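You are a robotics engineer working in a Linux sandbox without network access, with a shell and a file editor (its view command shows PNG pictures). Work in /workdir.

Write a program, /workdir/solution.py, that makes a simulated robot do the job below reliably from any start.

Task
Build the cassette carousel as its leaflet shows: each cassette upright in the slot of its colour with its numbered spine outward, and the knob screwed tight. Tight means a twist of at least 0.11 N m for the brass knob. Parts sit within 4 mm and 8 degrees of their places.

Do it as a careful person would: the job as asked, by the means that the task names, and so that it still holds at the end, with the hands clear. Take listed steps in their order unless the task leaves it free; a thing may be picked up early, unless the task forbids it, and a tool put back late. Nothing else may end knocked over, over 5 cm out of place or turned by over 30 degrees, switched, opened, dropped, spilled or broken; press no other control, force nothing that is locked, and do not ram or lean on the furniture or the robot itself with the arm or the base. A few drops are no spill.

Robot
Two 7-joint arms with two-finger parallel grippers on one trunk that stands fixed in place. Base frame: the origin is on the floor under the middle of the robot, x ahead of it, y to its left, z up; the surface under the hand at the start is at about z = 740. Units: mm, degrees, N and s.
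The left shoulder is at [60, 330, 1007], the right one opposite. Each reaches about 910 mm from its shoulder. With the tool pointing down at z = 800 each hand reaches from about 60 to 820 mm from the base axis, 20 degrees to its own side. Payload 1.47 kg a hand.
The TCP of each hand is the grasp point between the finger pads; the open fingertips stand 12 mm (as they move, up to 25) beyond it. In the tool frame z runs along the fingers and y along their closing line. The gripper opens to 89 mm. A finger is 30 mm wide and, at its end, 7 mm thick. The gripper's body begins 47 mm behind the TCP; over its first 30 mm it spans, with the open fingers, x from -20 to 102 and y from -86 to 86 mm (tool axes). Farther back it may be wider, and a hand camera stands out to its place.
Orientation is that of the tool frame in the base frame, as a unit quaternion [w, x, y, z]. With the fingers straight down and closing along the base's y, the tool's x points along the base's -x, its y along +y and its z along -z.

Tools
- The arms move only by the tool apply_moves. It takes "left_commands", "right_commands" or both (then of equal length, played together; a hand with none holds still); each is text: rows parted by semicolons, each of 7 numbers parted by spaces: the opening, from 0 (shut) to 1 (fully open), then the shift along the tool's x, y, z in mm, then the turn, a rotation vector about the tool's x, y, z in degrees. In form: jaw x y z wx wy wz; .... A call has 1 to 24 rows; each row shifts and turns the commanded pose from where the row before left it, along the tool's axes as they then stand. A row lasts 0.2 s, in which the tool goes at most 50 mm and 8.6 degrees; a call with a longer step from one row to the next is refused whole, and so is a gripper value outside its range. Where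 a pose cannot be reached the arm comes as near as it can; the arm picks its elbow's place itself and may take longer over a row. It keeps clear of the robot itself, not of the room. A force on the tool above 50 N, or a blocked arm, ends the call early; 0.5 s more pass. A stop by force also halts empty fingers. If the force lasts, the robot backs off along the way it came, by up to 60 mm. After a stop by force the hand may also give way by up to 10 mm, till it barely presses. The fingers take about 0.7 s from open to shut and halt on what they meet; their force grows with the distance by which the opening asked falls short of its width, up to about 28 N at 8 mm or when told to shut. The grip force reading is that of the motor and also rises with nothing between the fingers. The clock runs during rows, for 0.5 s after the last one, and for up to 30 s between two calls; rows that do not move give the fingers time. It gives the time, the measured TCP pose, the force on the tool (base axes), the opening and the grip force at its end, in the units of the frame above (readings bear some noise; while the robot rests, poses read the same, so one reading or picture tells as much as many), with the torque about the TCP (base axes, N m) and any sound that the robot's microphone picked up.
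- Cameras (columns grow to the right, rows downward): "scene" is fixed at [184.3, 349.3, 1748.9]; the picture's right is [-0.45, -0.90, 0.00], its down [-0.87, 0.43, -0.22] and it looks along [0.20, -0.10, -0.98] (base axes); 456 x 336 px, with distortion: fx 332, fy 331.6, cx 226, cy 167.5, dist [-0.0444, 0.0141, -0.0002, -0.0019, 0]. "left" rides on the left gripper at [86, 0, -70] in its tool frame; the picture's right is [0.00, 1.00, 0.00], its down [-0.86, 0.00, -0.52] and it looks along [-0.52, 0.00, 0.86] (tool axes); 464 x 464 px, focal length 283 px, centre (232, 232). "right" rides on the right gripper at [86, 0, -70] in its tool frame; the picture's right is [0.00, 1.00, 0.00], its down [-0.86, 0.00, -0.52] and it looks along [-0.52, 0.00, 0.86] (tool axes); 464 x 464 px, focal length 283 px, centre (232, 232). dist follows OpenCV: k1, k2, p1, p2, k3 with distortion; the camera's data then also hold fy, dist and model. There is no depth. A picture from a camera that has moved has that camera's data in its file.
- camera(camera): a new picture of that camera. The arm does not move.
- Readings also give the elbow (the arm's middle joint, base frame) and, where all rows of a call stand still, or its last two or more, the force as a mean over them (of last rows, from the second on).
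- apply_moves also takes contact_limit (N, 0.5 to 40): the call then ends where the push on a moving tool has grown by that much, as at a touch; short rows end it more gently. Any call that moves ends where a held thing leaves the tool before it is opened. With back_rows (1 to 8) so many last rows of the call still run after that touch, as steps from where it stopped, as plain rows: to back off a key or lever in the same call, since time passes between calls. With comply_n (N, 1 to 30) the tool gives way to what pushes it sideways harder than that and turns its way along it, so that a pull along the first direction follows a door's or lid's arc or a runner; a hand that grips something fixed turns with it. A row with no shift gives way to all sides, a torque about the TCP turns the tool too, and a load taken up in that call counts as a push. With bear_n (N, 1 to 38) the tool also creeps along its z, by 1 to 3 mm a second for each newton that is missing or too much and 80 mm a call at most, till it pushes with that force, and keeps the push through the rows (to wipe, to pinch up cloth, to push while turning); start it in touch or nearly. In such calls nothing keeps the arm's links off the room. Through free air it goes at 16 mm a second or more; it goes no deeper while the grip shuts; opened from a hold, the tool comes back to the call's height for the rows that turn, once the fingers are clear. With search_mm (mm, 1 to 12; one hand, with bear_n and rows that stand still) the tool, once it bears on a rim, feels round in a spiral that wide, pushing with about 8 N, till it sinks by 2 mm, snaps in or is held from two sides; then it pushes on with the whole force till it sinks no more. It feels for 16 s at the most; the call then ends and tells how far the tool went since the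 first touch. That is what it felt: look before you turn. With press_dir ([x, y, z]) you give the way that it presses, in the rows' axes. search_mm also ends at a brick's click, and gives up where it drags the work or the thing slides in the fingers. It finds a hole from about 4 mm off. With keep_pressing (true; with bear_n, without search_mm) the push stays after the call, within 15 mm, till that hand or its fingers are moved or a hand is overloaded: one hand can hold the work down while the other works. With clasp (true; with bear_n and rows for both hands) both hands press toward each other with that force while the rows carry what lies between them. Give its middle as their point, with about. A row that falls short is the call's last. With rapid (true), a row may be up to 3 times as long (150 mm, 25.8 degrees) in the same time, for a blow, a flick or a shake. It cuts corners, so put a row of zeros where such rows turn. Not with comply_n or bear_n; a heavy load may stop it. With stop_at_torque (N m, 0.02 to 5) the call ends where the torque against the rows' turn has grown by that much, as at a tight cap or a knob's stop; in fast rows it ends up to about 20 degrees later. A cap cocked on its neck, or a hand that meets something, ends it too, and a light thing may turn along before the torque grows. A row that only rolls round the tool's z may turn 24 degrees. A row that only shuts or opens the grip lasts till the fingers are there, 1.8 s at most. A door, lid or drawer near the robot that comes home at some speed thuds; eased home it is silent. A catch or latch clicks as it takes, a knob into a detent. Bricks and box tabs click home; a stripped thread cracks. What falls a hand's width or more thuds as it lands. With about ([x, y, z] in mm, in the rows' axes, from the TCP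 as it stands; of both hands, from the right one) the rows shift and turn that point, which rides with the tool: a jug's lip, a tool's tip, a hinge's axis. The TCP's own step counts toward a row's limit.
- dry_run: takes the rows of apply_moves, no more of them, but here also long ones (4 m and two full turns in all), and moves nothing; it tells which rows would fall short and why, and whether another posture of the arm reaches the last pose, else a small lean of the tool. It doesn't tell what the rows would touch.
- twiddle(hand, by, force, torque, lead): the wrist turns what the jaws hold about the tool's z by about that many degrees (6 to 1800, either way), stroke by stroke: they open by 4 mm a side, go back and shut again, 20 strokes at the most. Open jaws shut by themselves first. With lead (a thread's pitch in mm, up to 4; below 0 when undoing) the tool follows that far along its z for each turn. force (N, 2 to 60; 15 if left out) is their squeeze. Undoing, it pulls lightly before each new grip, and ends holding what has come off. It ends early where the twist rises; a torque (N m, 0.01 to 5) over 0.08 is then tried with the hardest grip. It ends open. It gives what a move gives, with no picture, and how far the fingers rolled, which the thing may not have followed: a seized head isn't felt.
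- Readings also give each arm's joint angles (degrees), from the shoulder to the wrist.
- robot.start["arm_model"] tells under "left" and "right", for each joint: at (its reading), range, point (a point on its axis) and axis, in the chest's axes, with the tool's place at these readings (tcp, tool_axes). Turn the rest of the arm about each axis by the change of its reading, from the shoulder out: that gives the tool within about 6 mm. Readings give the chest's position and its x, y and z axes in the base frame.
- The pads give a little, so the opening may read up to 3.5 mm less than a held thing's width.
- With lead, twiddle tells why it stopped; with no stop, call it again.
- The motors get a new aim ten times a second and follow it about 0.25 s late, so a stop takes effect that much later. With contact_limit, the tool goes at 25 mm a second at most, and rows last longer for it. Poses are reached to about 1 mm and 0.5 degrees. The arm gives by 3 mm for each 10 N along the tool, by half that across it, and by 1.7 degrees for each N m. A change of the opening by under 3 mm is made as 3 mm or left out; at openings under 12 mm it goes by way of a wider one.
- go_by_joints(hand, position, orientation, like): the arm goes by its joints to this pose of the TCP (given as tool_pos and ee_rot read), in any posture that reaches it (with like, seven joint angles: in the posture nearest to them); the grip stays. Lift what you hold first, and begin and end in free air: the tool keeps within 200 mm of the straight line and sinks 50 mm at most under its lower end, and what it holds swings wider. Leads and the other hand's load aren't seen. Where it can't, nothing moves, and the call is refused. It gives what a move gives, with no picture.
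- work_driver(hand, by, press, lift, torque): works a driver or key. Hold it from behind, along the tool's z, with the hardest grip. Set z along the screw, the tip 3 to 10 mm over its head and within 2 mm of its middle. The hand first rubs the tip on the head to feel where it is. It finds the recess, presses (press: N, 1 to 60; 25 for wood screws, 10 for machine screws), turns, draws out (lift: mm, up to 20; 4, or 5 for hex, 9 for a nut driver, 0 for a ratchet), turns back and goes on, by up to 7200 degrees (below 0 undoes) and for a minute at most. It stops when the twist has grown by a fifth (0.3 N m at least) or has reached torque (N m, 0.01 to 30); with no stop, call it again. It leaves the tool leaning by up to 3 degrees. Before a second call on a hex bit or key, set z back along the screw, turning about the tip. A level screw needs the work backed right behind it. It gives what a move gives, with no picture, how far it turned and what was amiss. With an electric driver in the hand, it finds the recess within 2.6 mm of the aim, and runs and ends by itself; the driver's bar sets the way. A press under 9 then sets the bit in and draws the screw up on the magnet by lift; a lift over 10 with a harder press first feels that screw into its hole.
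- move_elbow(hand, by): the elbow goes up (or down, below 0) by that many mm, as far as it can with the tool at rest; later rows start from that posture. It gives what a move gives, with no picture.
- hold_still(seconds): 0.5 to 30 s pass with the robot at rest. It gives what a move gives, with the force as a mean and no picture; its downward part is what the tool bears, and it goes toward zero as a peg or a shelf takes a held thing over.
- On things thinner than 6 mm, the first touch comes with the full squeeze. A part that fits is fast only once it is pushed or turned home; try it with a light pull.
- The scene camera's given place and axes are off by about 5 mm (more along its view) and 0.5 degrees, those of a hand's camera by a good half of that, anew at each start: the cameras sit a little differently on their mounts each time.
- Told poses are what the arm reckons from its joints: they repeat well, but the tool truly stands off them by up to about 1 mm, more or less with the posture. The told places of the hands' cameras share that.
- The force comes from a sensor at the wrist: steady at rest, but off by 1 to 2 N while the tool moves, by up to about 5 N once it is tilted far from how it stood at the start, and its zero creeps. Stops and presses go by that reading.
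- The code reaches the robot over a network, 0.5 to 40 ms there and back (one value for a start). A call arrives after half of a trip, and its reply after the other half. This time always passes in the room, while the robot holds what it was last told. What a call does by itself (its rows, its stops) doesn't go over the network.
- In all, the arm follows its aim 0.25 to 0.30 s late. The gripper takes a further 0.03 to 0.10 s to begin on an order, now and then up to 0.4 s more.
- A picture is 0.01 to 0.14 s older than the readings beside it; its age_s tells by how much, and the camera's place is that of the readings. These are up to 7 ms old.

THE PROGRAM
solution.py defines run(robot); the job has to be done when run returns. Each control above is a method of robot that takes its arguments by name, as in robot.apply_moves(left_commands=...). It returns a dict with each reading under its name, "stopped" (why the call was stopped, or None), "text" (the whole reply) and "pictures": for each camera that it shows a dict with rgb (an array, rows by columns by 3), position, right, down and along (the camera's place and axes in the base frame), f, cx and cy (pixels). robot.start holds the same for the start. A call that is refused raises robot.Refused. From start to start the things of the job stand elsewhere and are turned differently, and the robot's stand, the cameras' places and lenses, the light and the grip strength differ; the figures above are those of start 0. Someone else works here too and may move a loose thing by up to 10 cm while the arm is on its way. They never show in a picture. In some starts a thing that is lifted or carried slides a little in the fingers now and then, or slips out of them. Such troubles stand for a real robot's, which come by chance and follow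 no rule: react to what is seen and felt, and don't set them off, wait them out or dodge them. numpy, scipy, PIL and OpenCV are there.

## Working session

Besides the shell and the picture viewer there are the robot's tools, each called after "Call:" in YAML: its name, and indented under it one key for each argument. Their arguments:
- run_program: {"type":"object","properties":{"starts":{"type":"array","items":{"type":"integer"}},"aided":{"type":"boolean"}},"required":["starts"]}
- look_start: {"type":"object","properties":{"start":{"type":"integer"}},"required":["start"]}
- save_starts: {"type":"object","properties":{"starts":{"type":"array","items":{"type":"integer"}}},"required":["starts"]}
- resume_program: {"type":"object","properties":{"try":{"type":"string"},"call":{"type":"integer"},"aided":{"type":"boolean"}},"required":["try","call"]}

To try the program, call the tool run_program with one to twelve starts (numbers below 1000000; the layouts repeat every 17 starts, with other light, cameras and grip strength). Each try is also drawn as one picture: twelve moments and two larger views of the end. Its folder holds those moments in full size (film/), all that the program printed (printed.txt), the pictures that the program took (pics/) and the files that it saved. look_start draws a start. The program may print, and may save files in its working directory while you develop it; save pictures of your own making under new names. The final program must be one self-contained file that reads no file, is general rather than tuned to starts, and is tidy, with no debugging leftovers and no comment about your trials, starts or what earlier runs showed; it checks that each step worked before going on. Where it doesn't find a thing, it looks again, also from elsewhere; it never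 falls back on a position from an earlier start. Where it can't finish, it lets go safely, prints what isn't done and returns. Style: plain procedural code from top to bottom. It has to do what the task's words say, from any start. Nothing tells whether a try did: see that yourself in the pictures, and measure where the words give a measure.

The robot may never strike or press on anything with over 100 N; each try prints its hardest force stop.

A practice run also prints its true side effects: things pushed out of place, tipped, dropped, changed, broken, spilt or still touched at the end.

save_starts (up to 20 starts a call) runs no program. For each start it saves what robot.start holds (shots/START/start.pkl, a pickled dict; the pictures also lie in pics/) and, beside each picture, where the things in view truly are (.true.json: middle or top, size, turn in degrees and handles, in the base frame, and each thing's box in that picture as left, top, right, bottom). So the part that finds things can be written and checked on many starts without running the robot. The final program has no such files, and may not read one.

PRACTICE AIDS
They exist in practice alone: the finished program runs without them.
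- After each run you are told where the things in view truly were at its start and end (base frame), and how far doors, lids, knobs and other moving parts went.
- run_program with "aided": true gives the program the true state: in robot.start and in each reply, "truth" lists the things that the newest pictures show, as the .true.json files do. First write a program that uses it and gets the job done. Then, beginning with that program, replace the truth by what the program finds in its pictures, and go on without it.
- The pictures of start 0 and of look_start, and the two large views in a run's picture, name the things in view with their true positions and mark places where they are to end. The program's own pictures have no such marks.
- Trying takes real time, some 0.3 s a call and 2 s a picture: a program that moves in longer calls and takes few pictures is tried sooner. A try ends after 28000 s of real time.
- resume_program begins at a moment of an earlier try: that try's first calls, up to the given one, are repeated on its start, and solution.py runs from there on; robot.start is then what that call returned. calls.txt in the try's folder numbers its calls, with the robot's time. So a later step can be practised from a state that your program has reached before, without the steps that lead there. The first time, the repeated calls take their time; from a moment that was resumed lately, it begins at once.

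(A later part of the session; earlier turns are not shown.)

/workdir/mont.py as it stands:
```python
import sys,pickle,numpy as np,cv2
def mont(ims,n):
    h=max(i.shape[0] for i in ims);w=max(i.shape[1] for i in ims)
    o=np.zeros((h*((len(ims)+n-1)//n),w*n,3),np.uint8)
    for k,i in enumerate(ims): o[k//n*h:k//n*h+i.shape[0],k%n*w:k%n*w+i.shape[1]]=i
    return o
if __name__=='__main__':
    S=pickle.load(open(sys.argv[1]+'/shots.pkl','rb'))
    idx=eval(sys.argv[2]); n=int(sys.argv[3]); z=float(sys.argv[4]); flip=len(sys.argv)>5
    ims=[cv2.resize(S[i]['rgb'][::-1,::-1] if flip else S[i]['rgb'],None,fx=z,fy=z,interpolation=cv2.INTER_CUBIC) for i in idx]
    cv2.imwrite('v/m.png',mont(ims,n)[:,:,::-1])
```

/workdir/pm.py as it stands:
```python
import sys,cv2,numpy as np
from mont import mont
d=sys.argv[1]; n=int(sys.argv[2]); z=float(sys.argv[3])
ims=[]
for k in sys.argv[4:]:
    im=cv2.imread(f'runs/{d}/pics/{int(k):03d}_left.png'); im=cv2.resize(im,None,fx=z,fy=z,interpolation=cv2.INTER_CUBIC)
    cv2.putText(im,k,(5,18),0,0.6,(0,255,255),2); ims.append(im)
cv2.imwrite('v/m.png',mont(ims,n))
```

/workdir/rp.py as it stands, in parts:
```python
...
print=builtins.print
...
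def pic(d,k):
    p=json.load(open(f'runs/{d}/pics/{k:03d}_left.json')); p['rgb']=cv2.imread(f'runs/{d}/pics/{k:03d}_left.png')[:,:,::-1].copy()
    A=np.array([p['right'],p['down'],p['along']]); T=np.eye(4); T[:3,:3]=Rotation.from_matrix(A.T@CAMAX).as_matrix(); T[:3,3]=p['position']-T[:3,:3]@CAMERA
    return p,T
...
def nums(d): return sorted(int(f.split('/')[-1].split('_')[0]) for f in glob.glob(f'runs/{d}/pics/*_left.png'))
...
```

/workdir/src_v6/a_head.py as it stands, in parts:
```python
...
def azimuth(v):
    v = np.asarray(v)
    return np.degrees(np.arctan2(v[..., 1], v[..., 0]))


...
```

View /workdir/runs/042_start212/film.png

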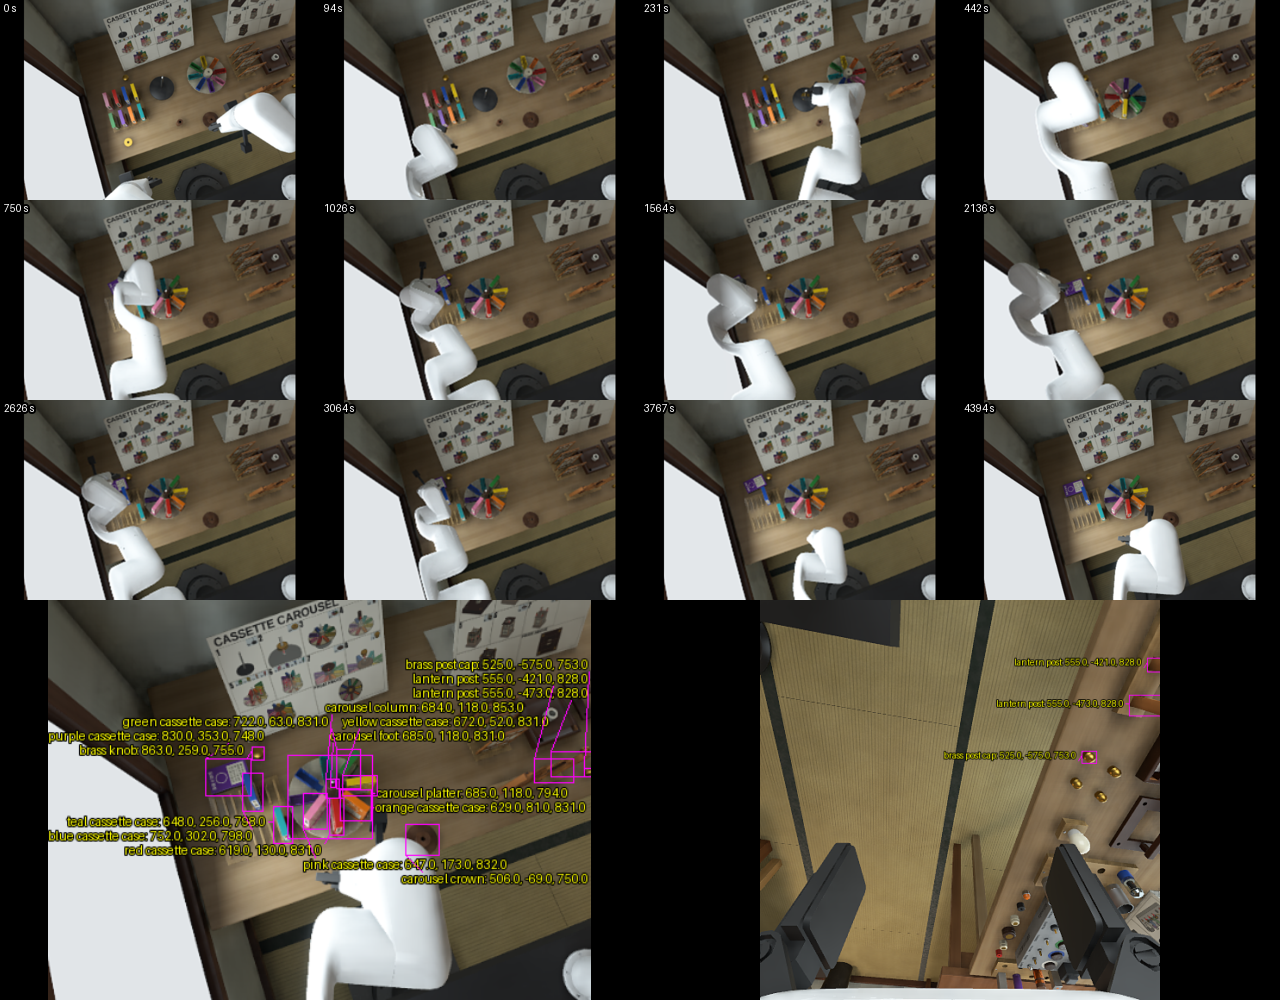

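```bash
cd /workdir && ./mk.sh dev_log.py && python3 - <<'E'
from rp import *
d='042_start212'
n=nums(d); print(len(n))
for k in n:
    if 780<k<1300:
        p,T=pic(d,k); print(k,np.round(T[:3,3]),np.round(T[:3,2],2),round(azimuth(T[:3,0])))
E
```

```text
246
785 [772. 399. 899.] [ 0.15 -0.09 -0.98] 150
810 [772. 277. 882.] [ 0.22  0.27 -0.94] -130
816 [807. 357. 916.] [ 0.5   0.   -0.87] 0
828 [772. 399. 899.] [ 0.16 -0.09 -0.98] 150
854 [774. 277. 883.] [ 0.22  0.27 -0.94] -130
860 [808. 358. 916.] [ 0.5   0.   -0.87] 0
873 [774. 401. 900.] [ 0.16 -0.08 -0.98] 150
897 [776. 276. 884.] [ 0.22  0.26 -0.94] -130
903 [809. 354. 917.] [ 0.5   0.   -0.87] 0
916 [775. 397. 899.] [ 0.16 -0.09 -0.98] 150
941 [778. 278. 883.] [ 0.22  0.26 -0.94] -130
948 [812. 357. 916.] [ 0.5   0.01 -0.87] 0
960 [777. 400. 899.] [ 0.15 -0.09 -0.98] 150
967 [ 363.  324. 1040.] [-0.15  0.4  -0.91] 110
970 [ 586.  313. 1038.] [ 0.46  0.22 -0.86] 25
973 [ 605.   94. 1037.] [ 0.47 -0.2  -0.86] -23
976 [ 581. -127. 1038.] [ 0.24 -0.45 -0.86] -62
979 [ 366. -137. 1040.] [-0.39 -0.16 -0.91] -157
982 [ 346.   71. 1039.] [ 0.12 -0.32 -0.94] -71
988 [763. 255. 886.] [ 0.22  0.26 -0.94] -130
994 [827. 335. 923.] [ 0.34 -0.   -0.94] 0
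1000 [770. 388. 903.] [ 0.13 -0.12 -0.98] 140
1023 [779. 280. 883.] [ 0.22  0.26 -0.94] -130
1029 [813. 359. 915.] [ 0.5   0.01 -0.87] 0
1041 [777. 401. 900.] [ 0.15 -0.09 -0.98] 150
1066 [797. 343. 882.] [ 0.22  0.26 -0.94] -130
1072 [831. 417. 916.] [ 0.49  0.09 -0.87] 10
1084 [786. 439. 899.] [ 0.17 -0.03 -0.99] 170
1111 [785. 355. 884.] [ 0.23  0.26 -0.94] -130
1117 [820. 429. 916.] [ 0.49  0.09 -0.87] 10
1129 [773. 438. 899.] [ 0.18  0.   -0.98] -180
1155 [766. 332. 899.] [ 0.14  0.11 -0.98] -140
1160 [825. 383. 919.] [ 0.34  0.   -0.94] 0
1172 [761. 425. 899.] [ 0.15 -0.09 -0.98] 150
1197 [768. 335. 899.] [ 0.13  0.11 -0.98] -140
1202 [825. 385. 919.] [ 0.34  0.   -0.94] 0
1214 [761. 426. 899.] [ 0.16 -0.09 -0.98] 150
1238 [778. 331. 883.] [ 0.22  0.26 -0.94] -130
1244 [812. 404. 916.] [ 0.49  0.08 -0.87] 10
1256 [771. 441. 899.] [ 0.17 -0.06 -0.98] 160
1281 [781. 321. 899.] [ 0.13  0.11 -0.98] -140
1286 [809. 372. 916.] [ 0.5   0.   -0.87] 0
1298 [775. 415. 899.] [ 0.15 -0.09 -0.98] 150
```

```bash
cd /workdir && python3 - <<'E'
from rp import *
d='042_start212'
n=nums(d); print([k for k in n if 560<k<800])
E
python3 pm.py 042_start212 5 0.8 816 860 903 948 1029 1072 1117 1160 1202 1244 1286 785 828 873 916; sed -n 786,812p runs/042_start212/calls.txt
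```

```text
[571, 596, 603, 614, 638, 644, 656, 681, 687, 698, 723, 729, 741, 767, 773, 785]
786 1165.1 s apply_moves
787 1169.3 s apply_moves
788 1171.3 s apply_moves
789 1172.8 s apply_moves
790 1174.2 s apply_moves
791 1175.5 s apply_moves
792 1177.0 s go_by_joints
793 1178.5 s go_by_joints
794 1179.4 s apply_moves
795 1180.4 s apply_moves
796 1180.4 s camera
797 1181.6 s apply_moves
798 1183.5 s go_by_joints
799 1185.3 s go_by_joints
800 1186.0 s apply_moves
801 1187.0 s apply_moves
802 1187.0 s camera
803 1188.0 s apply_moves
804 1189.4 s go_by_joints
805 1191.5 s go_by_joints
806 1194.0 s go_by_joints
807 1195.7 s go_by_joints
808 1197.4 s go_by_joints
809 1199.4 s go_by_joints
810 1200.7 s go_by_joints
811 1202.0 s go_by_joints
812 1203.6 s apply_moves
```

View /workdir/v/m.png

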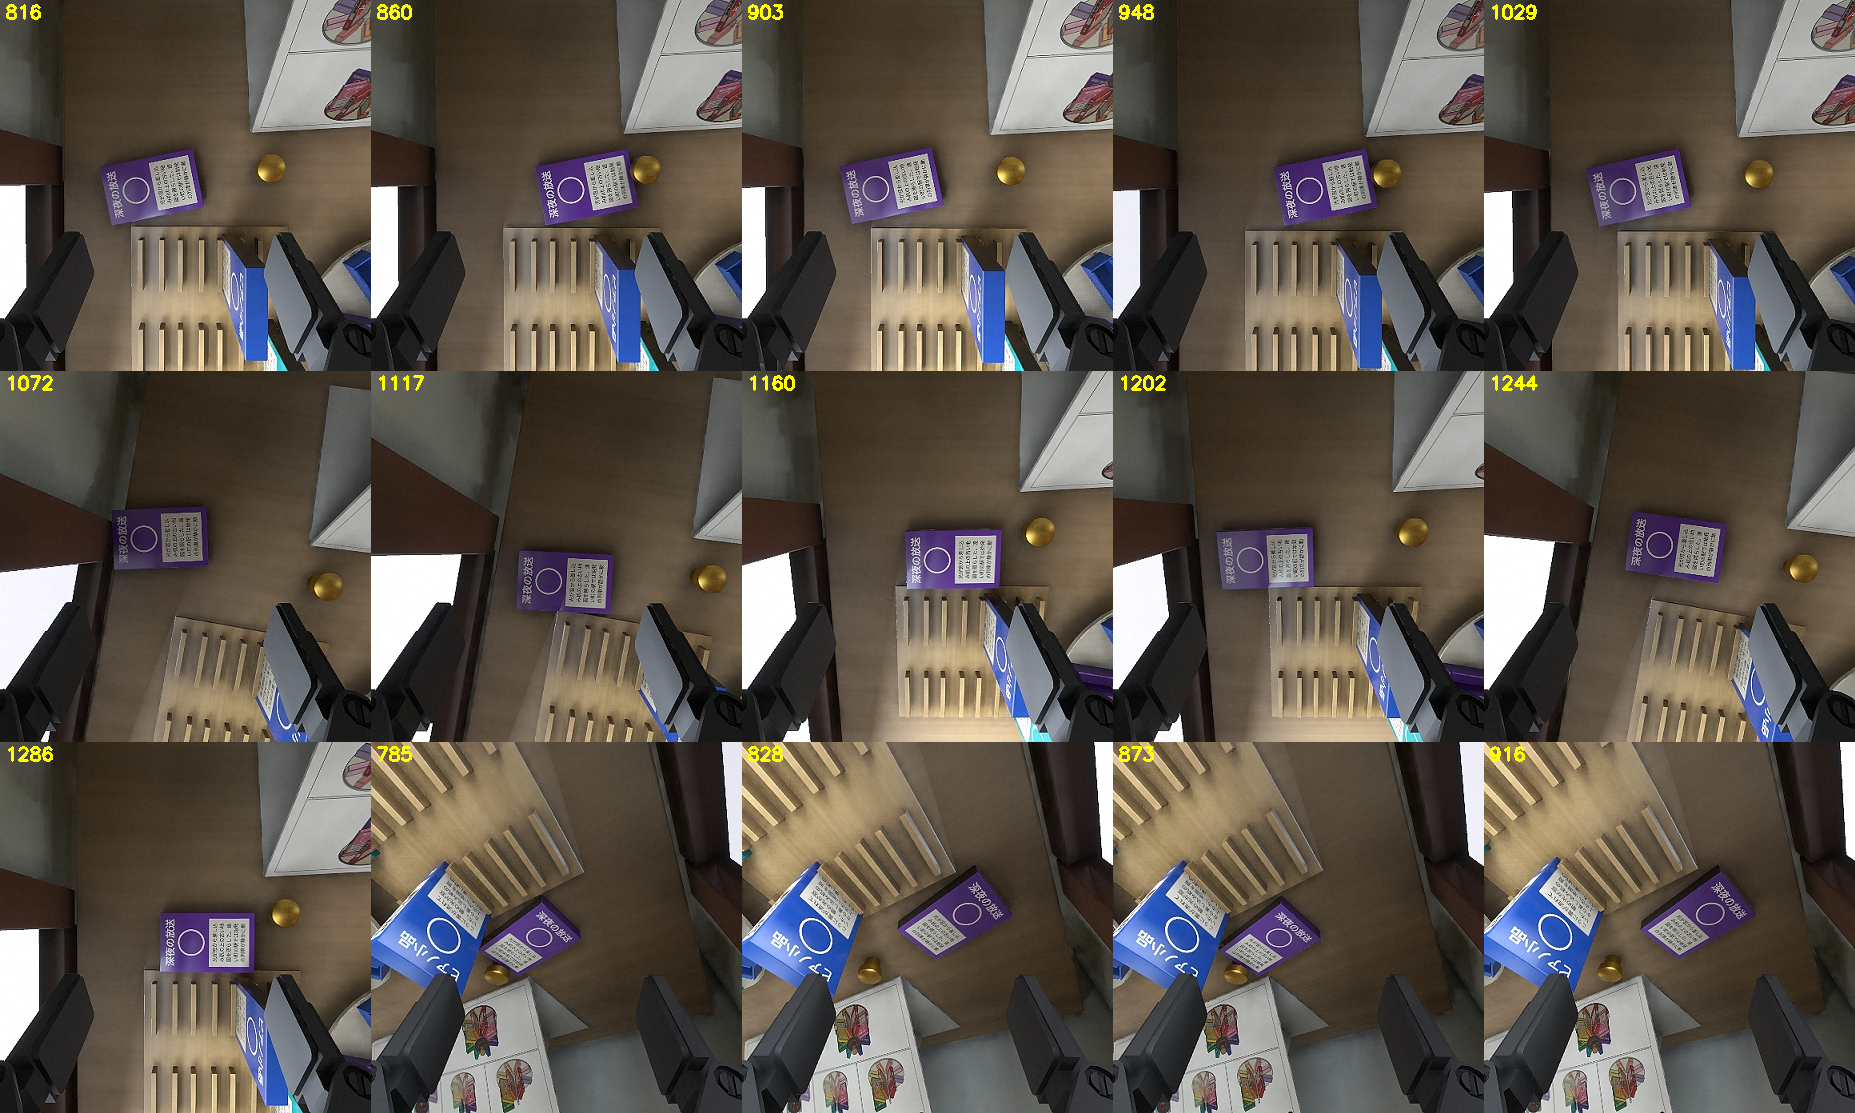

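```bash
cd /workdir && cat src/b_arm.py src/f_room.py
```

```text
# ---------------------------------------------------------------- the arms

def arm_of(start, hand):
    """One arm's joint axes and tool in the base frame, at the joint angles of the start."""
    model = start["arm_model"][hand]
    chest, chest_axes = np.array(start["chest position"]), np.array(start["chest axes"])
    points = chest + np.array(model["point"]) @ chest_axes
    axes = unit(np.array(model["axis"]) @ chest_axes)
    tool = (np.array(model["tool_axes"]) @ chest_axes).T
    return SimpleNamespace(
        points=points, axes=axes, at=np.array(model["at"]), limits=np.array(model["range"]),
        tcp=chest + np.array(model["tcp"]) @ chest_axes, tool=tool, shoulder=points[0],
        hand=hand, outboard=np.sign(points[0, 1]), gap=start[hand + "_finger_gap"])


def bearing_from(arm, points):
    return azimuth(np.asarray(points)[..., :2] - arm.shoulder[:2])


def links(arm, joints):
    """Joint points, joint axes and the tool for each row of joint angles."""
    turn, offset = np.tile(np.eye(3), (len(joints), 1, 1)), np.zeros((len(joints), 3))
    points, axes = [], []
    for k in range(7):
        points.append(turn @ arm.points[k] + offset)
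        axes.append(turn @ arm.axes[k])
        turn = Rotation.from_rotvec(axes[k] * (joints[:, k, None] - arm.at[k]), degrees=True).as_matrix() @ turn
        offset = points[k] - turn @ arm.points[k]
    return SimpleNamespace(points=np.stack(points, 1), axes=np.stack(axes, 1),
                           tcp=turn @ arm.tcp + offset, tool=turn @ arm.tool)


def postures(arm, stances, seed=None):
    """Joint angles for each stance, with the elbow up and no farther out than the shoulder.

    Also gives the room that is left, in degrees, to the joints' ends and to the
    stretched elbow and wrist; it is below zero where the stance can't be had.
    """
    wanted = tool_axes(*stances[:, 3:].T)
    outward = bearing_from(arm, stances)
    if seed is None:
        seed = np.tile([0.0, 5, 0, 105, 0, 70, 0], (len(stances), 1))
        seed[:, 0] = -arm.outboard * outward
        seed[:, 6] = arm.outboard * wrap(stances[:, 3] - outward)
    joints = np.array(seed, float)
    for _ in range(30):
        now = links(arm, joints)
        moves = np.cross(now.axes, now.tcp[:, None] - now.points) * np.pi / 180
        turn = Rotation.from_matrix(wanted @ now.tool.transpose(0, 2, 1)).as_rotvec(degrees=True)
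        miss = np.hstack([stances[:, :3] - now.tcp, 4 * turn])
        elbow_out = np.maximum((now.points[:, 3, 1] - arm.shoulder[1]) * arm.outboard + 15, 0)
        elbow_moves = np.cross(now.axes, now.points[:, 3:4] - now.points)[..., 1] * np.pi / 180 * arm.outboard
        elbow_moves *= (np.arange(7) < 3) * (elbow_out > 0)[:, None]
        wishes = np.stack([0.03 * elbow_moves, np.broadcast_to(0.02 * np.eye(7)[2], joints.shape)], -1)
        slope = np.concatenate([moves, 4 * now.axes, wishes], -1)
        error = np.column_stack([miss, -0.03 * elbow_out, -0.02 * joints[:, 2]])
        damping = 1e-3 + 0.05 * np.linalg.norm(miss, axis=1)
        normal = slope @ slope.transpose(0, 2, 1) + damping[:, None, None] * np.eye(7)
        step = np.linalg.solve(normal, slope @ error[..., None])[..., 0]
        joints += step / np.maximum(np.abs(step).max(1, keepdims=True) / 15, 1)
    room = np.min([*(joints - arm.limits[:, 0]).T - 8, *(arm.limits[:, 1] - joints).T - 8,
                   joints[:, 3] - 42, np.abs(joints[:, 5]) - 12], axis=0)
    return joints, np.where(np.linalg.norm(miss, axis=1) < 2, room, -100)


def fingertip(gap):
    """How far the fingertips stand beyond the TCP at this opening."""
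    return np.interp(gap, [0, 18, 40, 54, 67, 89], [25.0, 25.3, 24.2, 22.5, 19.6, 12.3])


def reading(job, what):
    return np.array(job.reply[f"{job.arm.hand}_{what}"], float)


def measured_pose(job):
    w, x, y, z = reading(job, "ee_rot")
    pose = np.eye(4)
    pose[:3, :3] = Rotation.from_quat([x, y, z, w]).as_matrix()
    pose[:3, 3] = reading(job, "tool_pos")
    return pose


def stance_now(job):
    pose = measured_pose(job)
    return stance_of(pose[:3, 3], pose[:3, :3])


def call(job, control, **arguments):
    """Use one of the robot's controls; gives the reason why it stopped early, or None."""
    try:
        job.reply = getattr(job.robot, control)(**arguments)
    except job.robot.Refused as refusal:
        raise Refusal(f"a move was refused: {refusal}") from None
    trace(job, control, arguments)
    if job.held and reading(job, "finger_gap") < job.width - 7:
        name, job.held = job.held, None
        job.poses[name] = measured_pose(job) @ job.grip
        job.lost.add(name)
        raise Trouble(f"the {name} left the fingers")
    return job.reply["stopped"]


def send(job, rows, **options):
    """Play rows of shifts and turns in the tool's axes."""
    jaw = job.arm.gap / FULL_GAP
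    for first in range(0, len(rows), 24):
        text = "; ".join(" ".join(f"{v:.3f}" for v in (jaw, *row)) for row in rows[first:first + 24])
        stopped = call(job, "apply_moves", **{job.arm.hand + "_commands": text}, **options)
        if stopped:
            return stopped
    return None


def shift(job, by, step, **options):
    """Shift the hand by so much in the base frame, in rows of this length."""
    count = max(int(np.ceil(np.linalg.norm(by) / step)), 1)
    return send(job, [[*np.asarray(by) @ measured_pose(job)[:3, :3] / count, 0, 0, 0]] * count, **options)


def follow(job, stances, step=30.0, **options):
    """Go through the stances in straight lines, from where the hand is measured to be."""
    rows, last = [], measured_pose(job)
    for stance in in_steps([stance_now(job), *stances], step, turn=7.0):
        pose = tool_pose(stance)
        change = np.linalg.inv(last) @ pose
        turn = Rotation.from_matrix(change[:3, :3]).as_rotvec(degrees=True)
        parts = int(np.ceil(max(np.linalg.norm(turn), 1e-6) / 8.4))
        rows += [[*change[:3, 3] / parts, *turn / parts]] * parts
        last = pose
    return send(job, rows, **options)


def go(job, stance, step=30.0, **options):
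    """Go straight to a stance through free air."""
    for _ in range(3):
        stopped = follow(job, [stance], step, **options)
        if stopped and "left the tool" in stopped:
            continue
        if stopped or apart(measured_pose(job), tool_pose(stance)) < 2.5:
            break
    if stopped or apart(measured_pose(job), tool_pose(stance)) > 8:
        raise Trouble("the hand met something on its way" if stopped else "the hand can't reach that far")


def along_joints(route, step):
    pairs = zip(route[:-1], route[1:])
    return np.vstack([np.linspace(a, b, int(np.abs((b - a) / [1, 1, 1, 1, 1.5, 1.5, 2]).max() / step) + 2)[1:] for a, b in pairs])


def swing(job, route):
    """Go through these postures by the joints. Where the robot refuses that, rows lead the tool the same way."""
    chain = links(job.arm, route)
    for k, joints in enumerate(route):
        x, y, z, w = Rotation.from_matrix(chain.tool[k]).as_quat().tolist()
        try:
            stopped = call(job, "go_by_joints", hand=job.arm.hand, position=chain.tcp[k].tolist(),
                           orientation=[w, x, y, z], like=joints.tolist())
        except Refusal:
            rest = links(job.arm, along_joints([reading(job, "joint angles"), *route[k:]], 4.0))
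            log("    NOTE by rows", reading(job, "joint angles"), route[-1])
            stopped = follow(job, list(map(stance_of, rest.tcp, rest.tool)))
            if not stopped:
                return
        if stopped:
            raise Trouble(f"the arm was stopped on its way: {stopped}")


def set_gap(job, gap):
    if gap != job.arm.gap:
        job.arm.gap = gap
        send(job, [[0] * 6])

# ---------------------------------------------------------------- room to move
# What stands on the table is taken as upright prisms with rounded corners:
# rows of x, y, yaw, half length, half width, rounding and top.

TABLE_TOP = [0, 0, 0, 5000, 5000, 0, TABLE]


def prisms_of(model, pose):
    rows = []
    for piece in model.pieces:
        corners = placed(pose, piece.corners)
        plan = cv2.convexHull(corners[:, :2].astype(np.float32))
        (x, y), (length, width), yaw = cv2.minAreaRect(plan)
        rounding = min(length, width) / 2 * (cv2.contourArea(plan) < 0.82 * length * width)
        rows.append([x, y, yaw, length / 2 - rounding, width / 2 - rounding, rounding, corners[:, 2].max()])
    return rows


def fixtures(leaflet, rack, platter, shoulder):
    """What stays put: the leaflet, the rack, the window and the walls round them, the arm's base and the other kit."""
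    steps = [[*placed(leaflet, [97 + 15.5 * k, 0, 0])[:2], azimuth(leaflet[:3, 0]), 97 - 15.5 * k, 210, 0, TABLE + 44.2 * (k + 1)]
             for k in range(6)]
    return [*steps,
            *prisms_of(RACK, rack),
            [0, rack[1, 3] + 218 + 1000, 0, 5000, 1000, 0, 3000],
            [0, rack[1, 3] + 189 + 1000, 0, 5000, 1000, 0, TABLE + 80],
            *[[rack[0, 3] + x, rack[1, 3] + 189 + 1000, 0, 1000, 1000, 0, 3000] for x in (144 + 1000, -280 - 1000)],
            [leaflet[0, 3] + 260 + 1000, 0, 0, 1000, 5000, 0, 3000],
            [*shoulder[:2], 0, 0, 0, 70, shoulder[2]],
            [0, platter[1, 3] - 140 - 1000, 0, 5000, 1000, 0, TABLE + 185]]


def obstacles(job, without=()):
    names = [name for name in job.poses if name not in (job.held, *without, *job.lost)]
    return np.array([*job.fixtures, *[row for name in names for row in prisms_of(SHAPES[name], pose_of(job, name))]])


def plan_distance(points, prisms):
    """From each point to each prism, seen from above."""
    x, y = points[..., 0, None] - prisms[:, 0], points[..., 1, None] - prisms[:, 1]
    cos, sin = np.cos(np.radians(prisms[:, 2])), np.sin(np.radians(prisms[:, 2]))
    along, across = np.abs(x * cos + y * sin) - prisms[:, 3], np.abs(y * cos - x * sin) - prisms[:, 4]
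    return outside(along, across) - prisms[:, 5]


def outside(a, b):
    return np.hypot(np.maximum(a, 0), np.maximum(b, 0)) + np.minimum(np.maximum(a, b), 0)


def finger_balls(gap):
    """Balls that fill the fingers, as rows of x, y, z and radius in the tool frame."""
    return np.array([[x * (15 - r), side * (gap / 2 + r), fingertip(gap) - depth, r] for side in (-1, 1) for x in (-1, 0, 1)
                     for depth, r in ((3.5, 3.5), (11, 4.5), (21, 6), (33, 6))])


def body_balls(gap):
    knuckles = [[0, side * (gap / 2 + y), z, r] for side in (-1, 1) for y, z, r in ((13, -24, 10), (20, -40, 13), (27, -58, 15))]
    corners = [[x, y, -57, 10] for x in (-10, 10) for y in (-42, 42)]
    return np.array([*knuckles, *corners, [0, -28, -69, 22], [0, 0, -69, 22], [0, 28, -69, 22], [0, -20, -110, 32], [0, 20, -110, 32],
                     [0, 0, -150, 48], [0, 0, -200, 45], [0, 0, -250, 45], [0, 0, -290, 48],
                     [-38, 0, -102, 24], [92, 0, -80, 25], [62, 0, -104, 16]], float)


def on_tool(chain, balls):
    centres = chain.tcp[:, None] + balls[:, :3] @ chain.tool.transpose(0, 2, 1)
    return np.concatenate([centres, np.broadcast_to(balls[:, 3:], (*centres.shape[:2], 1))], -1)


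def arm_balls(chain, gap):
    """Balls that fill the hand's body and the forearm, for each posture."""
    elbow, wrist = chain.points[:, 3:4], chain.points[:, 5:6]
    centres = np.hstack([elbow + (wrist - elbow) * np.linspace(0, 1, 6)[:, None], elbow + 70 * chain.axes[:, 3:4]])
    return np.hstack([on_tool(chain, body_balls(gap)), np.dstack([centres, np.full(centres.shape[:2], 55)])])


def clearance(balls, prisms, wider=0.0):
    """For each set of balls, the least distance to each prism."""
    prisms = prisms.astype(np.float32)
    return np.vstack([(outside(plan_distance(some, prisms) - wider, some[..., 2:3] - prisms[:, 6]) - some[..., 3:]).min(1)
                      for some in np.array_split(balls.astype(np.float32), len(balls) // 100 + 1)])


def crowding(distances, margin):
    return np.sum(np.maximum(1 - distances / margin, 0) ** 2, -1)


def rate(job, ways, gap, prisms, beside=(), spare=0.0):
    """How well the arm can go each of these ways; minus infinity where it can't.

    A way is a few stances. It must keep clear of the prisms throughout, and at
    its first stance also of those beside it, with some mm and degrees to spare.
    """
    worth, least = np.zeros(len(ways)), np.full(len(ways), 15.0)
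    left, joints = np.arange(len(ways)), None
    for k in range(ways.shape[1]):
        if not len(left):
            break
        joints, room = postures(job.arm, ways[left, k], joints)
        chain, around = links(job.arm, joints), np.vstack([prisms, TABLE_TOP, *(beside if k == 0 else ())])
        fingers = clearance(on_tool(chain, finger_balls(gap)), around)
        body = clearance(arm_balls(chain, gap), around)
        least[left] = np.minimum(least[left], room)
        worth[left] -= 10 * crowding(fingers, 8) + 25 * crowding(body, 25)
        worth[left] -= 0.04 * np.abs(joints - reading(job, "joint angles")).max(1) * (k == 0)
        able = (room > spare) & (fingers.min(1) > 0) & (body.min(1) > 3 + spare / 2)
        worth[left[~able]] = -np.inf
        left, joints = left[able], joints[able]
    return worth + least


def choose(job, ways, gap, prisms, liking=0.0, **options):
    """The best of these ways that the arm can go, or None."""
    worth = rate(job, ways, gap, prisms, **options) + liking
    return ways[np.argmax(worth)] if np.isfinite(worth).any() else None


def with_lift(stances, by):
    return np.stack([stances, raised(stances, by)], 1)


def rising(arm, stance, heights, seed=None):
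    """Stances and postures straight above this stance, at these heights or as near as the arm gets."""
    stances = np.tile(stance, (len(heights), 1))
    stances[:, 2] = np.maximum(heights, stance[2])
    if seed is None:
        seed = postures(arm, stance[None])[0][0]
    joints, room = postures(arm, stances, np.tile(seed, (len(heights), 1)))
    last = np.maximum(np.cumsum(np.cumprod(room > -6)) - 1, 0)
    return stances[last], joints[last]


def home(arm, height):
    """A stance from which the arm gets anywhere on its side of the table."""
    heading = -25 * arm.outboard
    return np.array([*(arm.shoulder + 430 * level(heading))[:2], height, heading, 0, 0])


def travel(job, goal):
    """Go up as far as is needed, over to the goal by the joints, and down to it."""
    arm, now, prisms = job.arm, stance_now(job), np.vstack([obstacles(job), TABLE_TOP])
    heights = np.arange(min(now[2], goal[2]), max(now[2], goal[2], TABLE + 380) + 1, 20)
    ups, firsts = rising(arm, now, heights, reading(job, "joint angles"))
    _, lasts = rising(arm, goal, heights)
    _, middles = rising(arm, home(arm, heights[0]), heights)
    load = finger_balls(max(arm.gap, job.width * bool(job.held)))
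    if job.held:
        points = placed(job.grip, SHAPES[job.held].edges[:, 0])
        points = points[::len(points) // 150 + 1]
        load = np.vstack([load, np.column_stack([points, np.full(len(points), 2)])])
    best = (np.inf,)
    for height, up, first, last, between in zip(heights, ups, firsts, lasts, middles):
        for via in ([], [np.append(between[:6], first[6]), np.append(between[:6], last[6])]):
            cost = 0.05 * (height - heights[0]) + 4 * len(via)
            if cost < best[0]:
                chain = links(arm, np.vstack([first, along_joints([first, *via, last], 2.0)]))
                balls = np.hstack([on_tool(chain, load), arm_balls(chain, arm.gap)])
                near = prisms[plan_distance(chain.tcp, prisms).min(0) < 350]
                cost += 100 * crowding(clearance(balls, near, wider=25).min(0), 20)
                if cost < best[0]:
                    gaps = clearance(balls, near)
                    best = (cost, up, [*via, last], (gaps - np.minimum(gaps[0] - 3, 0)).min())
    cost, up, route, least = best
    log("  travel", now, "to", goal, "up", up[2], "via", len(route) - 1, "cost", cost, "least", least)
    if least < 0:
        raise Trouble("there is no free way for the hand")
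    if up[2] > now[2] + 2:
        go(job, up)
    swing(job, along_joints([reading(job, "joint angles"), *route], 35.0))
    go(job, goal)


def withdraw(job):
    """Take the hand straight up, then to where it is clear of everything."""
    now = stance_now(job)
    go(job, rising(job.arm, now, np.arange(now[2], max(now[2], TABLE + 280) + 1, 10), reading(job, "joint angles"))[0][-1], 20)
    travel(job, home(job.arm, TABLE + 340))


def look_at(job, spot, distance, sides, tilt=25, blockers=()):
    """Pictures of a spot, taken with the camera about so far off and so far round from the arm's line, and the hand about so tilted."""
    options = np.vstack([stances_with(CAMERA + (distance + more) * SIGHT, spot, ALL_ROUND, range(-20, 60, 10)) for more in (0, 70)])
    blind = behind(options[:, :3] + tool_axes(*options[:, 3:].T) @ CAMERA, spot, blockers)
    liking, views = -0.8 * np.abs(options[:, 4] - tilt) - np.repeat([0, 25], len(options) // 2) - 40 * blind, []
    for side in sides:
        off = np.abs(wrap(options[:, 3] - bearing_from(job.arm, spot) - side))
        way = choose(job, options[:, None], job.arm.gap, obstacles(job), liking - 0.5 * off, spare=3)
        if way is not None:
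            travel(job, way[0])
            views.append(look(job))
    return views
```

```bash
cd /workdir && sed -n 1,141p src/a_head.py; cat src/dev_drop.py; cat mkres.py src/dev_res.py
```

```text
"""Build the cassette carousel as its leaflet shows.

Order: bearing, platter and column onto the foot's spindle, the eight cassettes
into their slots, then the crown, and the knob screwed tight.

Units are mm, degrees and N, in the base frame. A thing's pose is a 4x4 matrix
with its origin in the middle of its underside. A hand's stance is
[x, y, z, heading, tilt, cant]: the heading is the way its camera side faces,
the tilt leans the fingers that way, and the cant is the slope of their closing line.
"""
from contextlib import suppress
from itertools import combinations, product
from types import SimpleNamespace

import cv2
import numpy as np
from scipy.optimize import linear_sum_assignment
from scipy.spatial import ConvexHull, KDTree
from scipy.spatial.transform import Rotation

TABLE = 740.0
FULL_GAP = 89.0
UP = np.array([0.0, 0.0, 1.0])
ALL_ROUND = np.arange(0, 360, 10)
CAMERA = np.array([86.0, 0.0, -70.0])              # in the tool frame
SIGHT = np.array([-0.516, 0.0, 0.857])


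class Trouble(Exception):
    """A step did not work; the message says what was seen or felt."""


class Refusal(Trouble):
    """The robot would not make a move."""


# ---------------------------------------------------------------- geometry

def unit(v):
    return v / np.maximum(np.linalg.norm(v, axis=-1, keepdims=True), 1e-9)


def wrap(angle):
    return (angle + 180.0) % 360.0 - 180.0


def azimuth(v):
    v = np.asarray(v)
    return np.degrees(np.arctan2(v[..., 1], v[..., 0]))


def level(angle):
    """The level unit vector with this azimuth."""
    a = np.radians(angle)
    return np.stack([np.cos(a), np.sin(a), np.zeros_like(a)], -1)


def pose_at(position, yaw=0.0, pitch=0.0, roll=0.0):
    pose = np.eye(4)
    pose[:3, :3] = Rotation.from_euler("ZYX", [yaw, pitch, roll], degrees=True).as_matrix()
    pose[:3, 3] = position
    return pose


def placed(pose, points):
    return np.asarray(points) @ pose[:3, :3].T + pose[:3, 3]


def plumb(heading, cant):
    """The steepest way up between the fingers."""
    slope = np.radians(cant)[..., None]
    return UP * np.cos(slope) + level(heading + 90) * np.sin(slope)


def tool_axes(heading, tilt, cant=0.0):
    """The tool's axes as matrix columns, for one stance or many."""
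    ahead, up, lean = level(heading), plumb(heading, cant), np.radians(tilt)[..., None]
    x = ahead * np.cos(lean) + up * np.sin(lean)
    z = ahead * np.sin(lean) - up * np.cos(lean)
    return np.stack([x, np.cross(z, x), z], -1)


def tool_pose(stance):
    pose = np.eye(4)
    pose[:3, :3] = tool_axes(*stance[3:])
    pose[:3, 3] = stance[:3]
    return pose


def stance_of(tcp, axes):
    return np.array([*tcp, azimuth(axes[:, 1]) + 90, *np.degrees([np.arctan2(axes[2, 0], -axes[2, 2]), np.arcsin(axes[2, 1])])])


def raised(stances, by):
    out = np.array(stances, float)
    out[..., :3] += by * plumb(out[..., 3], out[..., 5])
    return out


def stances_with(point, at, headings, tilts):
    """All stances of these headings and tilts that bring a point of the tool to a place."""
    heading, tilt = (g.ravel() for g in np.meshgrid(np.asarray(headings, float), np.asarray(tilts, float)))
    return np.column_stack([at - tool_axes(heading, tilt) @ np.asarray(point, float), heading, tilt, 0 * tilt])


def swung(stances, axis, angle):
    """The stances turned about an upright axis."""
    out = np.array(stances, float)
    out[..., :3] = placed(pose_at(axis, angle), out[..., :3] - axis)
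    out[..., 3] += angle
    return out


def apart(pose, other):
    return np.linalg.norm(pose[:3, 3] - other[:3, 3])


def much_alike(pose, other):
    """Whether a move that was planned for one pose will do for the other, once it is shifted and turned along."""
    return apart(pose, other) < 8 and Rotation.from_matrix(pose[:3, :3].T @ other[:3, :3]).magnitude() < np.radians(10)


def lean_of(pose):
    return np.degrees(np.arccos(np.clip(pose[2, 2], -1, 1)))


def spun(pose, angle):
    """A pose turned about its own z."""
    return pose @ pose_at([0, 0, 0], angle)


def in_steps(stances, step, turn=8.0):
    """The way through these stances, cut into short steps; the first stance is left out."""
    out = []
    for a, b in zip(stances[:-1], stances[1:]):
        d = b - a
        d[3] = wrap(d[3])
        count = int(np.ceil(max(np.linalg.norm(d[:3]) / step, np.linalg.norm(d[3:]) / turn, 1)))
        out += [a + d * k / count for k in range(1, count + 1)]
    return np.array(out)


KINDS = SLOTS
DROPS = set()
_put_in, _restand, _search, _call, _survey = put_in, restand, search, call, survey
_g, _count = [], [0]
def survey(job):
    _g.append(np.random.default_rng(int(job.robot.start['pictures']['left']['rgb'].sum())))
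    DROPS.update(_g[0].choice(KINDS, 4, replace=False).tolist())
    if not set(KINDS) & set(SLOTS): ORDER[:] = [n for n in ORDER if n not in SLOTS or n in ('green', 'yellow', 'orange')]
    _survey(job)
def _release(job):
    name = job.held
    job.held = None; job.poses[name] = measured_pose(job) @ job.grip; job.lost.add(name)
    set_gap(job, open_gap(job.width))
    log('DROP', name, 'from', job.poses[name][:3, 3], 'foot', job.poses['foot'][:2, 3])
    raise Trouble('released')
def call(job, control, **a):
    r = _call(job, control, **a)
    if _count[0] and job.held:
        _count[0] -= 1
        if not _count[0]:
            follow(job, [stance_now(job) + [*_g[0].normal(0, 2, 2), 0, *_g[0].normal(0, 1.5, 3)]])
            _release(job)
    return r
def put_in(job):
    name, g = job.held, _g[0]
    if name in DROPS:
        DROPS.discard(name)
        if g.random() < .7:
            now = stance_now(job); h = g.uniform(30, 190)
            go(job, raised(now, h))
            follow(job, [raised(now, h) + [*g.normal(0, 1.5, 2), 0, *g.normal(0, 1.5, 3)]])
            _release(job)
        _count[0] = g.integers(2, 5)
    try: _put_in(job)
    finally: _count[0] = 0
def _skip(job, name, why):
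    log('NOTE skip', name, why, middle_of(name, job.poses[name]), lean_of(job.poses[name]))
    pickle.dump({k: v for k, v in vars(job).items() if k not in ('robot', 'reply')} | {'reply': {k: v for k, v in job.reply.items() if k not in ('pictures', 'truth')}}, open(f'skip_{name}.pkl', 'wb'))
    if name in ORDER: ORDER.remove(name)
def restand(job, name, keep_clear=()):
    try: _restand(job, name, keep_clear)
    except Trouble as t:
        if "get at" in str(t) and name in SLOTS: _skip(job, name, t)
        raise
_miss = {}
def search(job, name, spots):
    try: _search(job, name, spots)
    except Trouble as t:
        _miss[name] = _miss.get(name, 0) + 1
        if name in SLOTS and _miss[name] > 1: _skip(job, name, t); job.lost.discard(name); del job.poses[name]
        raise
_not_done = not_done
def not_done(job):
    return [s for s in _not_done(job) if s != "tightening the knob" or "knob" in ORDER]
import sys,pickle,base64,subprocess,zlib
p=pickle.load(open(f'runs/{sys.argv[1]}.pkl','rb')); s=pickle.load(open('shots/0/start.pkl','rb'))
blob=base64.b64encode(zlib.compress(pickle.dumps((p['job'],{k:v for k,v in s.items() if k not in('pictures','truth')})))).decode()
open('src/dev_res.py','w').write(f'''
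import base64, zlib
def _run(robot):
    state, start = pickle.loads(zlib.decompress(base64.b64decode("{blob}")))
    job = SimpleNamespace(robot=robot, reply=robot.start, arm=arm_of(start, "left"), pressed=True, tight=False, **state)
    job.arm.gap = 0 if job.held else float(reading(job, "finger_gap"))
    experiment(job)
def truth(job, name):
    r = job.robot.camera(camera="left")
    return [f"{{a['centre']}} y{{a['yaw']}} t{{a['tilt']}} z{{a['foot_top_z']}}" for a in _things(r) or [] if _short(a['name']) == name]
'''+open(sys.argv[2]).read())
subprocess.run(['./mk.sh','dev_log.py','dev_res.py'])

import base64, zlib
def _run(robot):
    state, start = pickle.loads(zlib.decompress(base64.b64decode("eJzNWXtcE1cWDu+HlIq6teKjKasuVYgJAQRR7yjWURG0vl8IIZmQYExiMiHgi6gEQSPUOtTatS1UpXWx1aqrSLUTbXe1Xd+6pWqVhwoI/kCFbUtF3TsvEkBi7P6z4+8Xb84955vvfPecO3eCyb1QxufR1xoi2OKuwtR6wvKa2rBcmylIkmp0mGC5QYUrJTqdJJOw+CXpMKlGrcd1BilObCMsHrQnYfFSyxiXbUQcz0zEuqQQG4lZRHCcS5ynmVB4WDxkeKYWo0Jc5VFEXi4z62ZxGUskJCRMewYv+iOOhxMpebHCtP0Jptl7fyWHvx7iveFWLblhUZ/HXl+3kLJqXqO+bQoZNrrfIz9ZGTAN06sGeVUAAoZZPLQaPaYnqEy8tCoJjmM6QuGu8KIoKXw4Qu5x7jmEIiAv1nRtxKOd2c3V5IXBN8UepgZSdORW01NxFnlEvuyTxwvXIzfw4jUxpgYw9DBaWAT9jvadPlB3bhxZsOW1rcUHFiI51wPO/+uOhvzhTmuupWYlubVicNOpZ80gaZDSzfJ6LsJzeD1gSLvLNRrcIc3FI1IDjoqvgAZ/83fv5zSRHMAnW4ekJ85ej9xj7GAB68fN+6s+uth+cWE3Gq2U0JAm/YW/0UmaOCZROaT5fVL4gffOXSazCgsGGt9vAr+aLr/dq3cCqfx6wYmDJ9YhhaVHbkI7mTzjSck26Jc99YfUoAg+WWupu7BteywyLufPe0coo8nvRz7il2yOA7x5rQMompK24R+KUSfV9NQadFoV5pDooZrAvKDFDSC2WiZ/NKyGvPFE+dlHQYlg1yjP8v1e2Uhw02uLoB2kj2493b6oAbQemqSdmGkk57efWltrliDtuQt/iZiQCFzTi1dXpxuBYXbF+OuQqAhYg9MmO0nUI1WHYWqHPF03bzpeHH+a3Ppzxb7exmZwckHRKJFADjbduZ8L2tYhwkWbZ3oZm0lJwLcPhNCvIiB87f5/6EjrZ66l+3+YiAzYlC3J1mrJ5l39fuq9R0WGlx2bWgN5Hrs4O9djirOCZmIqlcbokKh33/yshMIGcvKUWWNmXKwGQRNbDl0JTSItQ9t5Rz4zIRcC/cZDO+mp0OyeBf2Cd+CCzRUTycTKSS5Jc2ciSSfXH0sYlkSurIwMIV6NBTFPB914DIleervAN8zZlXdPURkcr/t+UvNVccgtkOD7EFscdR88c73ZyzoqDqzVlUsOxW1A5hmvv7kk6j7ZLNnYSPmd2LMhUZ4bBIY3nR37oPZt5KaicO+BdBGJp+73qA6eRlZNvjGBKtA92w6+lzrNSZpuOkzmkOXJa7EXgn1qyEItL/WKuoGs2lGaZzi9jNyU83WAl2AdkvBuy5Kr6gbwVrDu8Gjo53fFrb9iwGIgEz62nsuSItIvtvvorqWRbzZlla/9eCm5ZfzdPg8hy0f6PsoLzq66u1apXuaQZswRcsaAYWdAOfGWuVnVTA4d71IX98pgMlRbsCy3bD3yaduMH5tUzSBk/dP2/tDvt8deyr/tigP9p99I/XelDOnda88w1DCN9LlSHDu/QETunVM2jhJz6MZPzjq95h5SncbouIkSpNrbeRB3yolBgndizeSQUk/LPa8UsmRSzFDtgvXIisjW6KCpZtAvp2qLHvoBEpUduIaDnfM3ys9cXYh8mLxjz3cfSEDu0aFjkx/i5Jx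dB8hKao9vuTVGfHqzczw9pRqVYbljoqo3MqvS8qvAsQtY21NJI4iNN5qmea4D67bMNYFFUFBL5RcxKY3kM5fAVe9BvwfSISU/fR5Eqn4fmmxOXYgcXyP1+3qwjpz+94Gu9f9eTa7xKc8+ColORCxuu/PynCPqlYJJdEp1qkOmw//JB6Y+9eB4Yb5+7p/ukvmKvFLfd1eQK9ZOKCmEj83vXX/bv+JPd0Fd9NIpauiXYdw0PyhIDbLerSlZ9elC5MfF489HotPAlY2Tvz9fl07e3nc49xZkOvB06N6i+RYnK3SZWpPikCbn3hVgqzLqge+zNUhXWG50d9HZ+B8HG3ug8eClHpsGi0eKQanCiUQiWPGGAlO8rliqCFfEKKYqZipCFRMVwxXzMXjs0uhxooCweMuVGbhBB88w0J8KcbV46qUSlUQHT04K/85nJ0Wf7ienWO+TyfX77uXnI0QO9FKsUqyN9f7LfZdrWbdn2Js0hXOL2+7sArQJRRYwycRdjuOhSO66HfD6EKPuTzuf/92n9J5vgX18paRP3E93HEHOSbaDzLstpi4b5M/EyL33cjpBvl8RdEJY6whypskOcvOks/A6Z4M0bC+5gru8ax8fHy8elVfnCHKqfeKWEjl12SBXy45exkEnSI9vY4ur6x1BTrBnme9Nf7FBbhCduYSv6QR5PGpO3zENjiDF9pAFyo7lQZHs2VutcAZF8JkKKhUUfCUyV9GW+VYewgyyntEWrjKZW9DDSRuZuzJg6w/P5dERasMkPgMWNiaZtoyHFU8PvMThPYHt6wI2gOGh/S6miAWL5rNgLsksWJSTYIdqTXSELrDY2pXZy4OVMmD63TGmHtN0GiyDicB/787s5cHGMQuQnh2T/L9r5kPrjhivF3ML8Mc1O3ieAcuUdTD7w2Dm1jm0I6LOHFHVo2ZO1pm5dQCtO6L95ygeAyZ8x9SVmdBJsJZaJkI3qJDfY5pOg5UyEfoSQc9pOqtZC1dn7YW8HsGcZjaWWYD0HIGV9z/WmbnFh5Hb+DPRLc2X1uwRV2fyDmZ/ULM4dmJV5rhXAwd9wEzE8eJz+8bXu8H/y3rZduVv7vlXnfHZab8F02Gfb+8Iq3frHmYOqQHqfRusLxmG5Q9Xlx8r4nwYr9y+XbyY5BLsOdGWItwWCP9NZqbOUU/DjILu6fdf+1broL6EtUv68GlXT8Nh8PihwFTwnURl8TAqZbgCPnDADvoZY3FP1Sm1Dg9Zx+/P++rJs0oyRH6pPuNIIzj1L4PoYPwCYOqXlVT2QT1ZOn1B/Upof0L/5lAJRtJ+j2O4xfuG9p9CTkir2T7Mby44SeM1k72NEYc/t0xAeA4v9izoi0tSVFgSrlTjlFL+FjepKPIFB6XeP5Wdq0bM/wDls1IeFS06xTxrOShMloqxov9SEmP6s9dKRlkD/duSHtdotfA1LoH6VSQDJxYUufJ4uHI5NoYvFAh9VZgcT8I1GlWSVqMfw18cLgoThIXww0ePFohC+CJhtFgQlsh4YViSToNDHxgXwqc/ROyI9TDqlHo8Sa7RSbFObjYPXKNbYehpUg4P85guKVWiHcOPihJEMdZUnUSv5UCFAhFjTdNAAfkSdaoKo2iHhkdSfENF0YIoSCuaJi8KF0SH8CMF4SH8KDE1FEWIbNmoUjRGGCmOoCLCooR0SFh0NEVHp0xVdJYlUkTNh4toeGGY2OblUBbGxaEu3L2eLwwz200ZxtxFGiFr7qKNeDS1oiKxIJIVI1pIZREqogyjI6jPUJEY6teRESuNKCKM4hEaFiGmswobDdVN9JUqMD3Oh7oocaVGTVOmpGcEFAojBdGcjySDJrBY1CmnEDZJUVcDZ01MJGCxwhIlOvZNyyudCpWgN+DMb+mTOoqsuURvASiytR9z0Lb0sqtY2pkDsg3Agy4WzNK7axX3EGqL6GVX1S90frVLlcPNax6dgZi9s916Eig4xm5sAd0Knr6TFfWjk0Wt4rPMABEPYHVYcowdDNjBDua0sYOUWubFwWLXBoycE5gZFFmxjvUlprPM/Ts3BOO/mlN9EhdY8Bvr72ffGs7rH9CtXV6oqZ99+7zQu3fXdrJbgoBuPWVXfn26dxYjwkRO4JFithg7JJ93iLGQbZxlFiuUVeLGvGNaetl1HAMoZUlbNUXMANn2jHX279x5tD9XJSjJDZACI+tv14XsO3p30W3idNKu++I4XkT4ZPaR6JYnLdfIMBXB/nlGjtMjVwnOFmxAo3lI2SxYsFdXVqNf9oMFy1rsCnZXhe847W5YsO3B/zlVsAQWbB007KrALB46KDzGZWLFqlh92AHN0JrIEkMSTXbW5/t6c77yohf6wjdU1hdx5ItRf9ehHu0sSySBuwde9BxBXzBtfZPrbO1QdrAi2u6Nunv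H6qbYgRu4iliVy93lovPT3XfX5SYuSXdJhrKjprpXBclVBTVN1vVRb98yoxIFtSFjP75PftU5R3C+/8kTewI+QsGFGa9kx7vEoGRTYGRN46BYJvrm77FPl2y9hIL7flPLl0YAFByXPpzAX2xlphtvz/71/LX+KHnrs+aPDob6o6C8SfrGJh83ZvrWVeqeVhjtWzJ91IZVKDmCxg5lpscwX55bz556lVLGdE4ec2EWN1yqZZ8937EL0qHO3G1s2/nQ26R913F62G7IDTrTeH7XgW4sO/TFDLArqB2EarQ0mQuPx2xKbDEhIwX9qE6DbcUV0ry/w6YK/gVuSkPK3mk0vwE3pbovodMU26aUJmdw/o+7LE1jo9jRQ1bHLdbD9BJ2l7bq3LkWO9vxax3cfVrYac1ObtrbLjozmQUfzmWpXdbx8+ELp1dzqzLpGltEMmYfhBlm2DLsWPeOAejUYLeXfjzQ+0NXFNzLuPqk5cjkLuVz+tGd/E0rbqHglHin/zeVu1HQHPjJN+lnDjPRtZ5byspPB6CgLkyyeuD1d1DwVwhmGDaZia6d5/76Nvw4Cu5mpRz5cs08lLxw9N6rbTqUjRYNh3d9CqP9KUdD5wYDSEr85Yd721Ewgiv8jtJNW8dkyDVX2gaufFefZ7e1DlmEbFCa2aaKrakCOWz2bgyzwK5NBZxlZjAYcgjBfwGSpZkf")))
    job = SimpleNamespace(robot=robot, reply=robot.start, arm=arm_of(start, "left"), pressed=True, tight=False, **state)
    job.arm.gap = 0 if job.held else float(reading(job, "finger_gap"))
    experiment(job)
def truth(job, name):
    r = job.robot.camera(camera="left")
    return [f"{a['centre']} y{a['yaw']} t{a['tilt']} z{a['foot_top_z']}" for a in _things(r) or [] if _short(a['name']) == name]
def experiment(job):
    for n in ('red','blue'): ORDER.remove(n); job.built.remove(n); del job.poses[n]
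    ORDER.remove('orange'); job.lost.clear(); job.poses.pop('orange',0)
    log('takes', thread_takes(job), truth(job,'knob'))
    job.held=None; job.poses['knob']=measured_pose(job)@job.grip; job.lost.add('knob')
    call(job,'twiddle',hand='left',by=360,lead=1.25); job.arm.gap=None; set_gap(job,47); log(truth(job,'knob'))
    empty_hand(job); take_stock(job, 0); build(job); finish(job); log('DONE',not_done(job))
```

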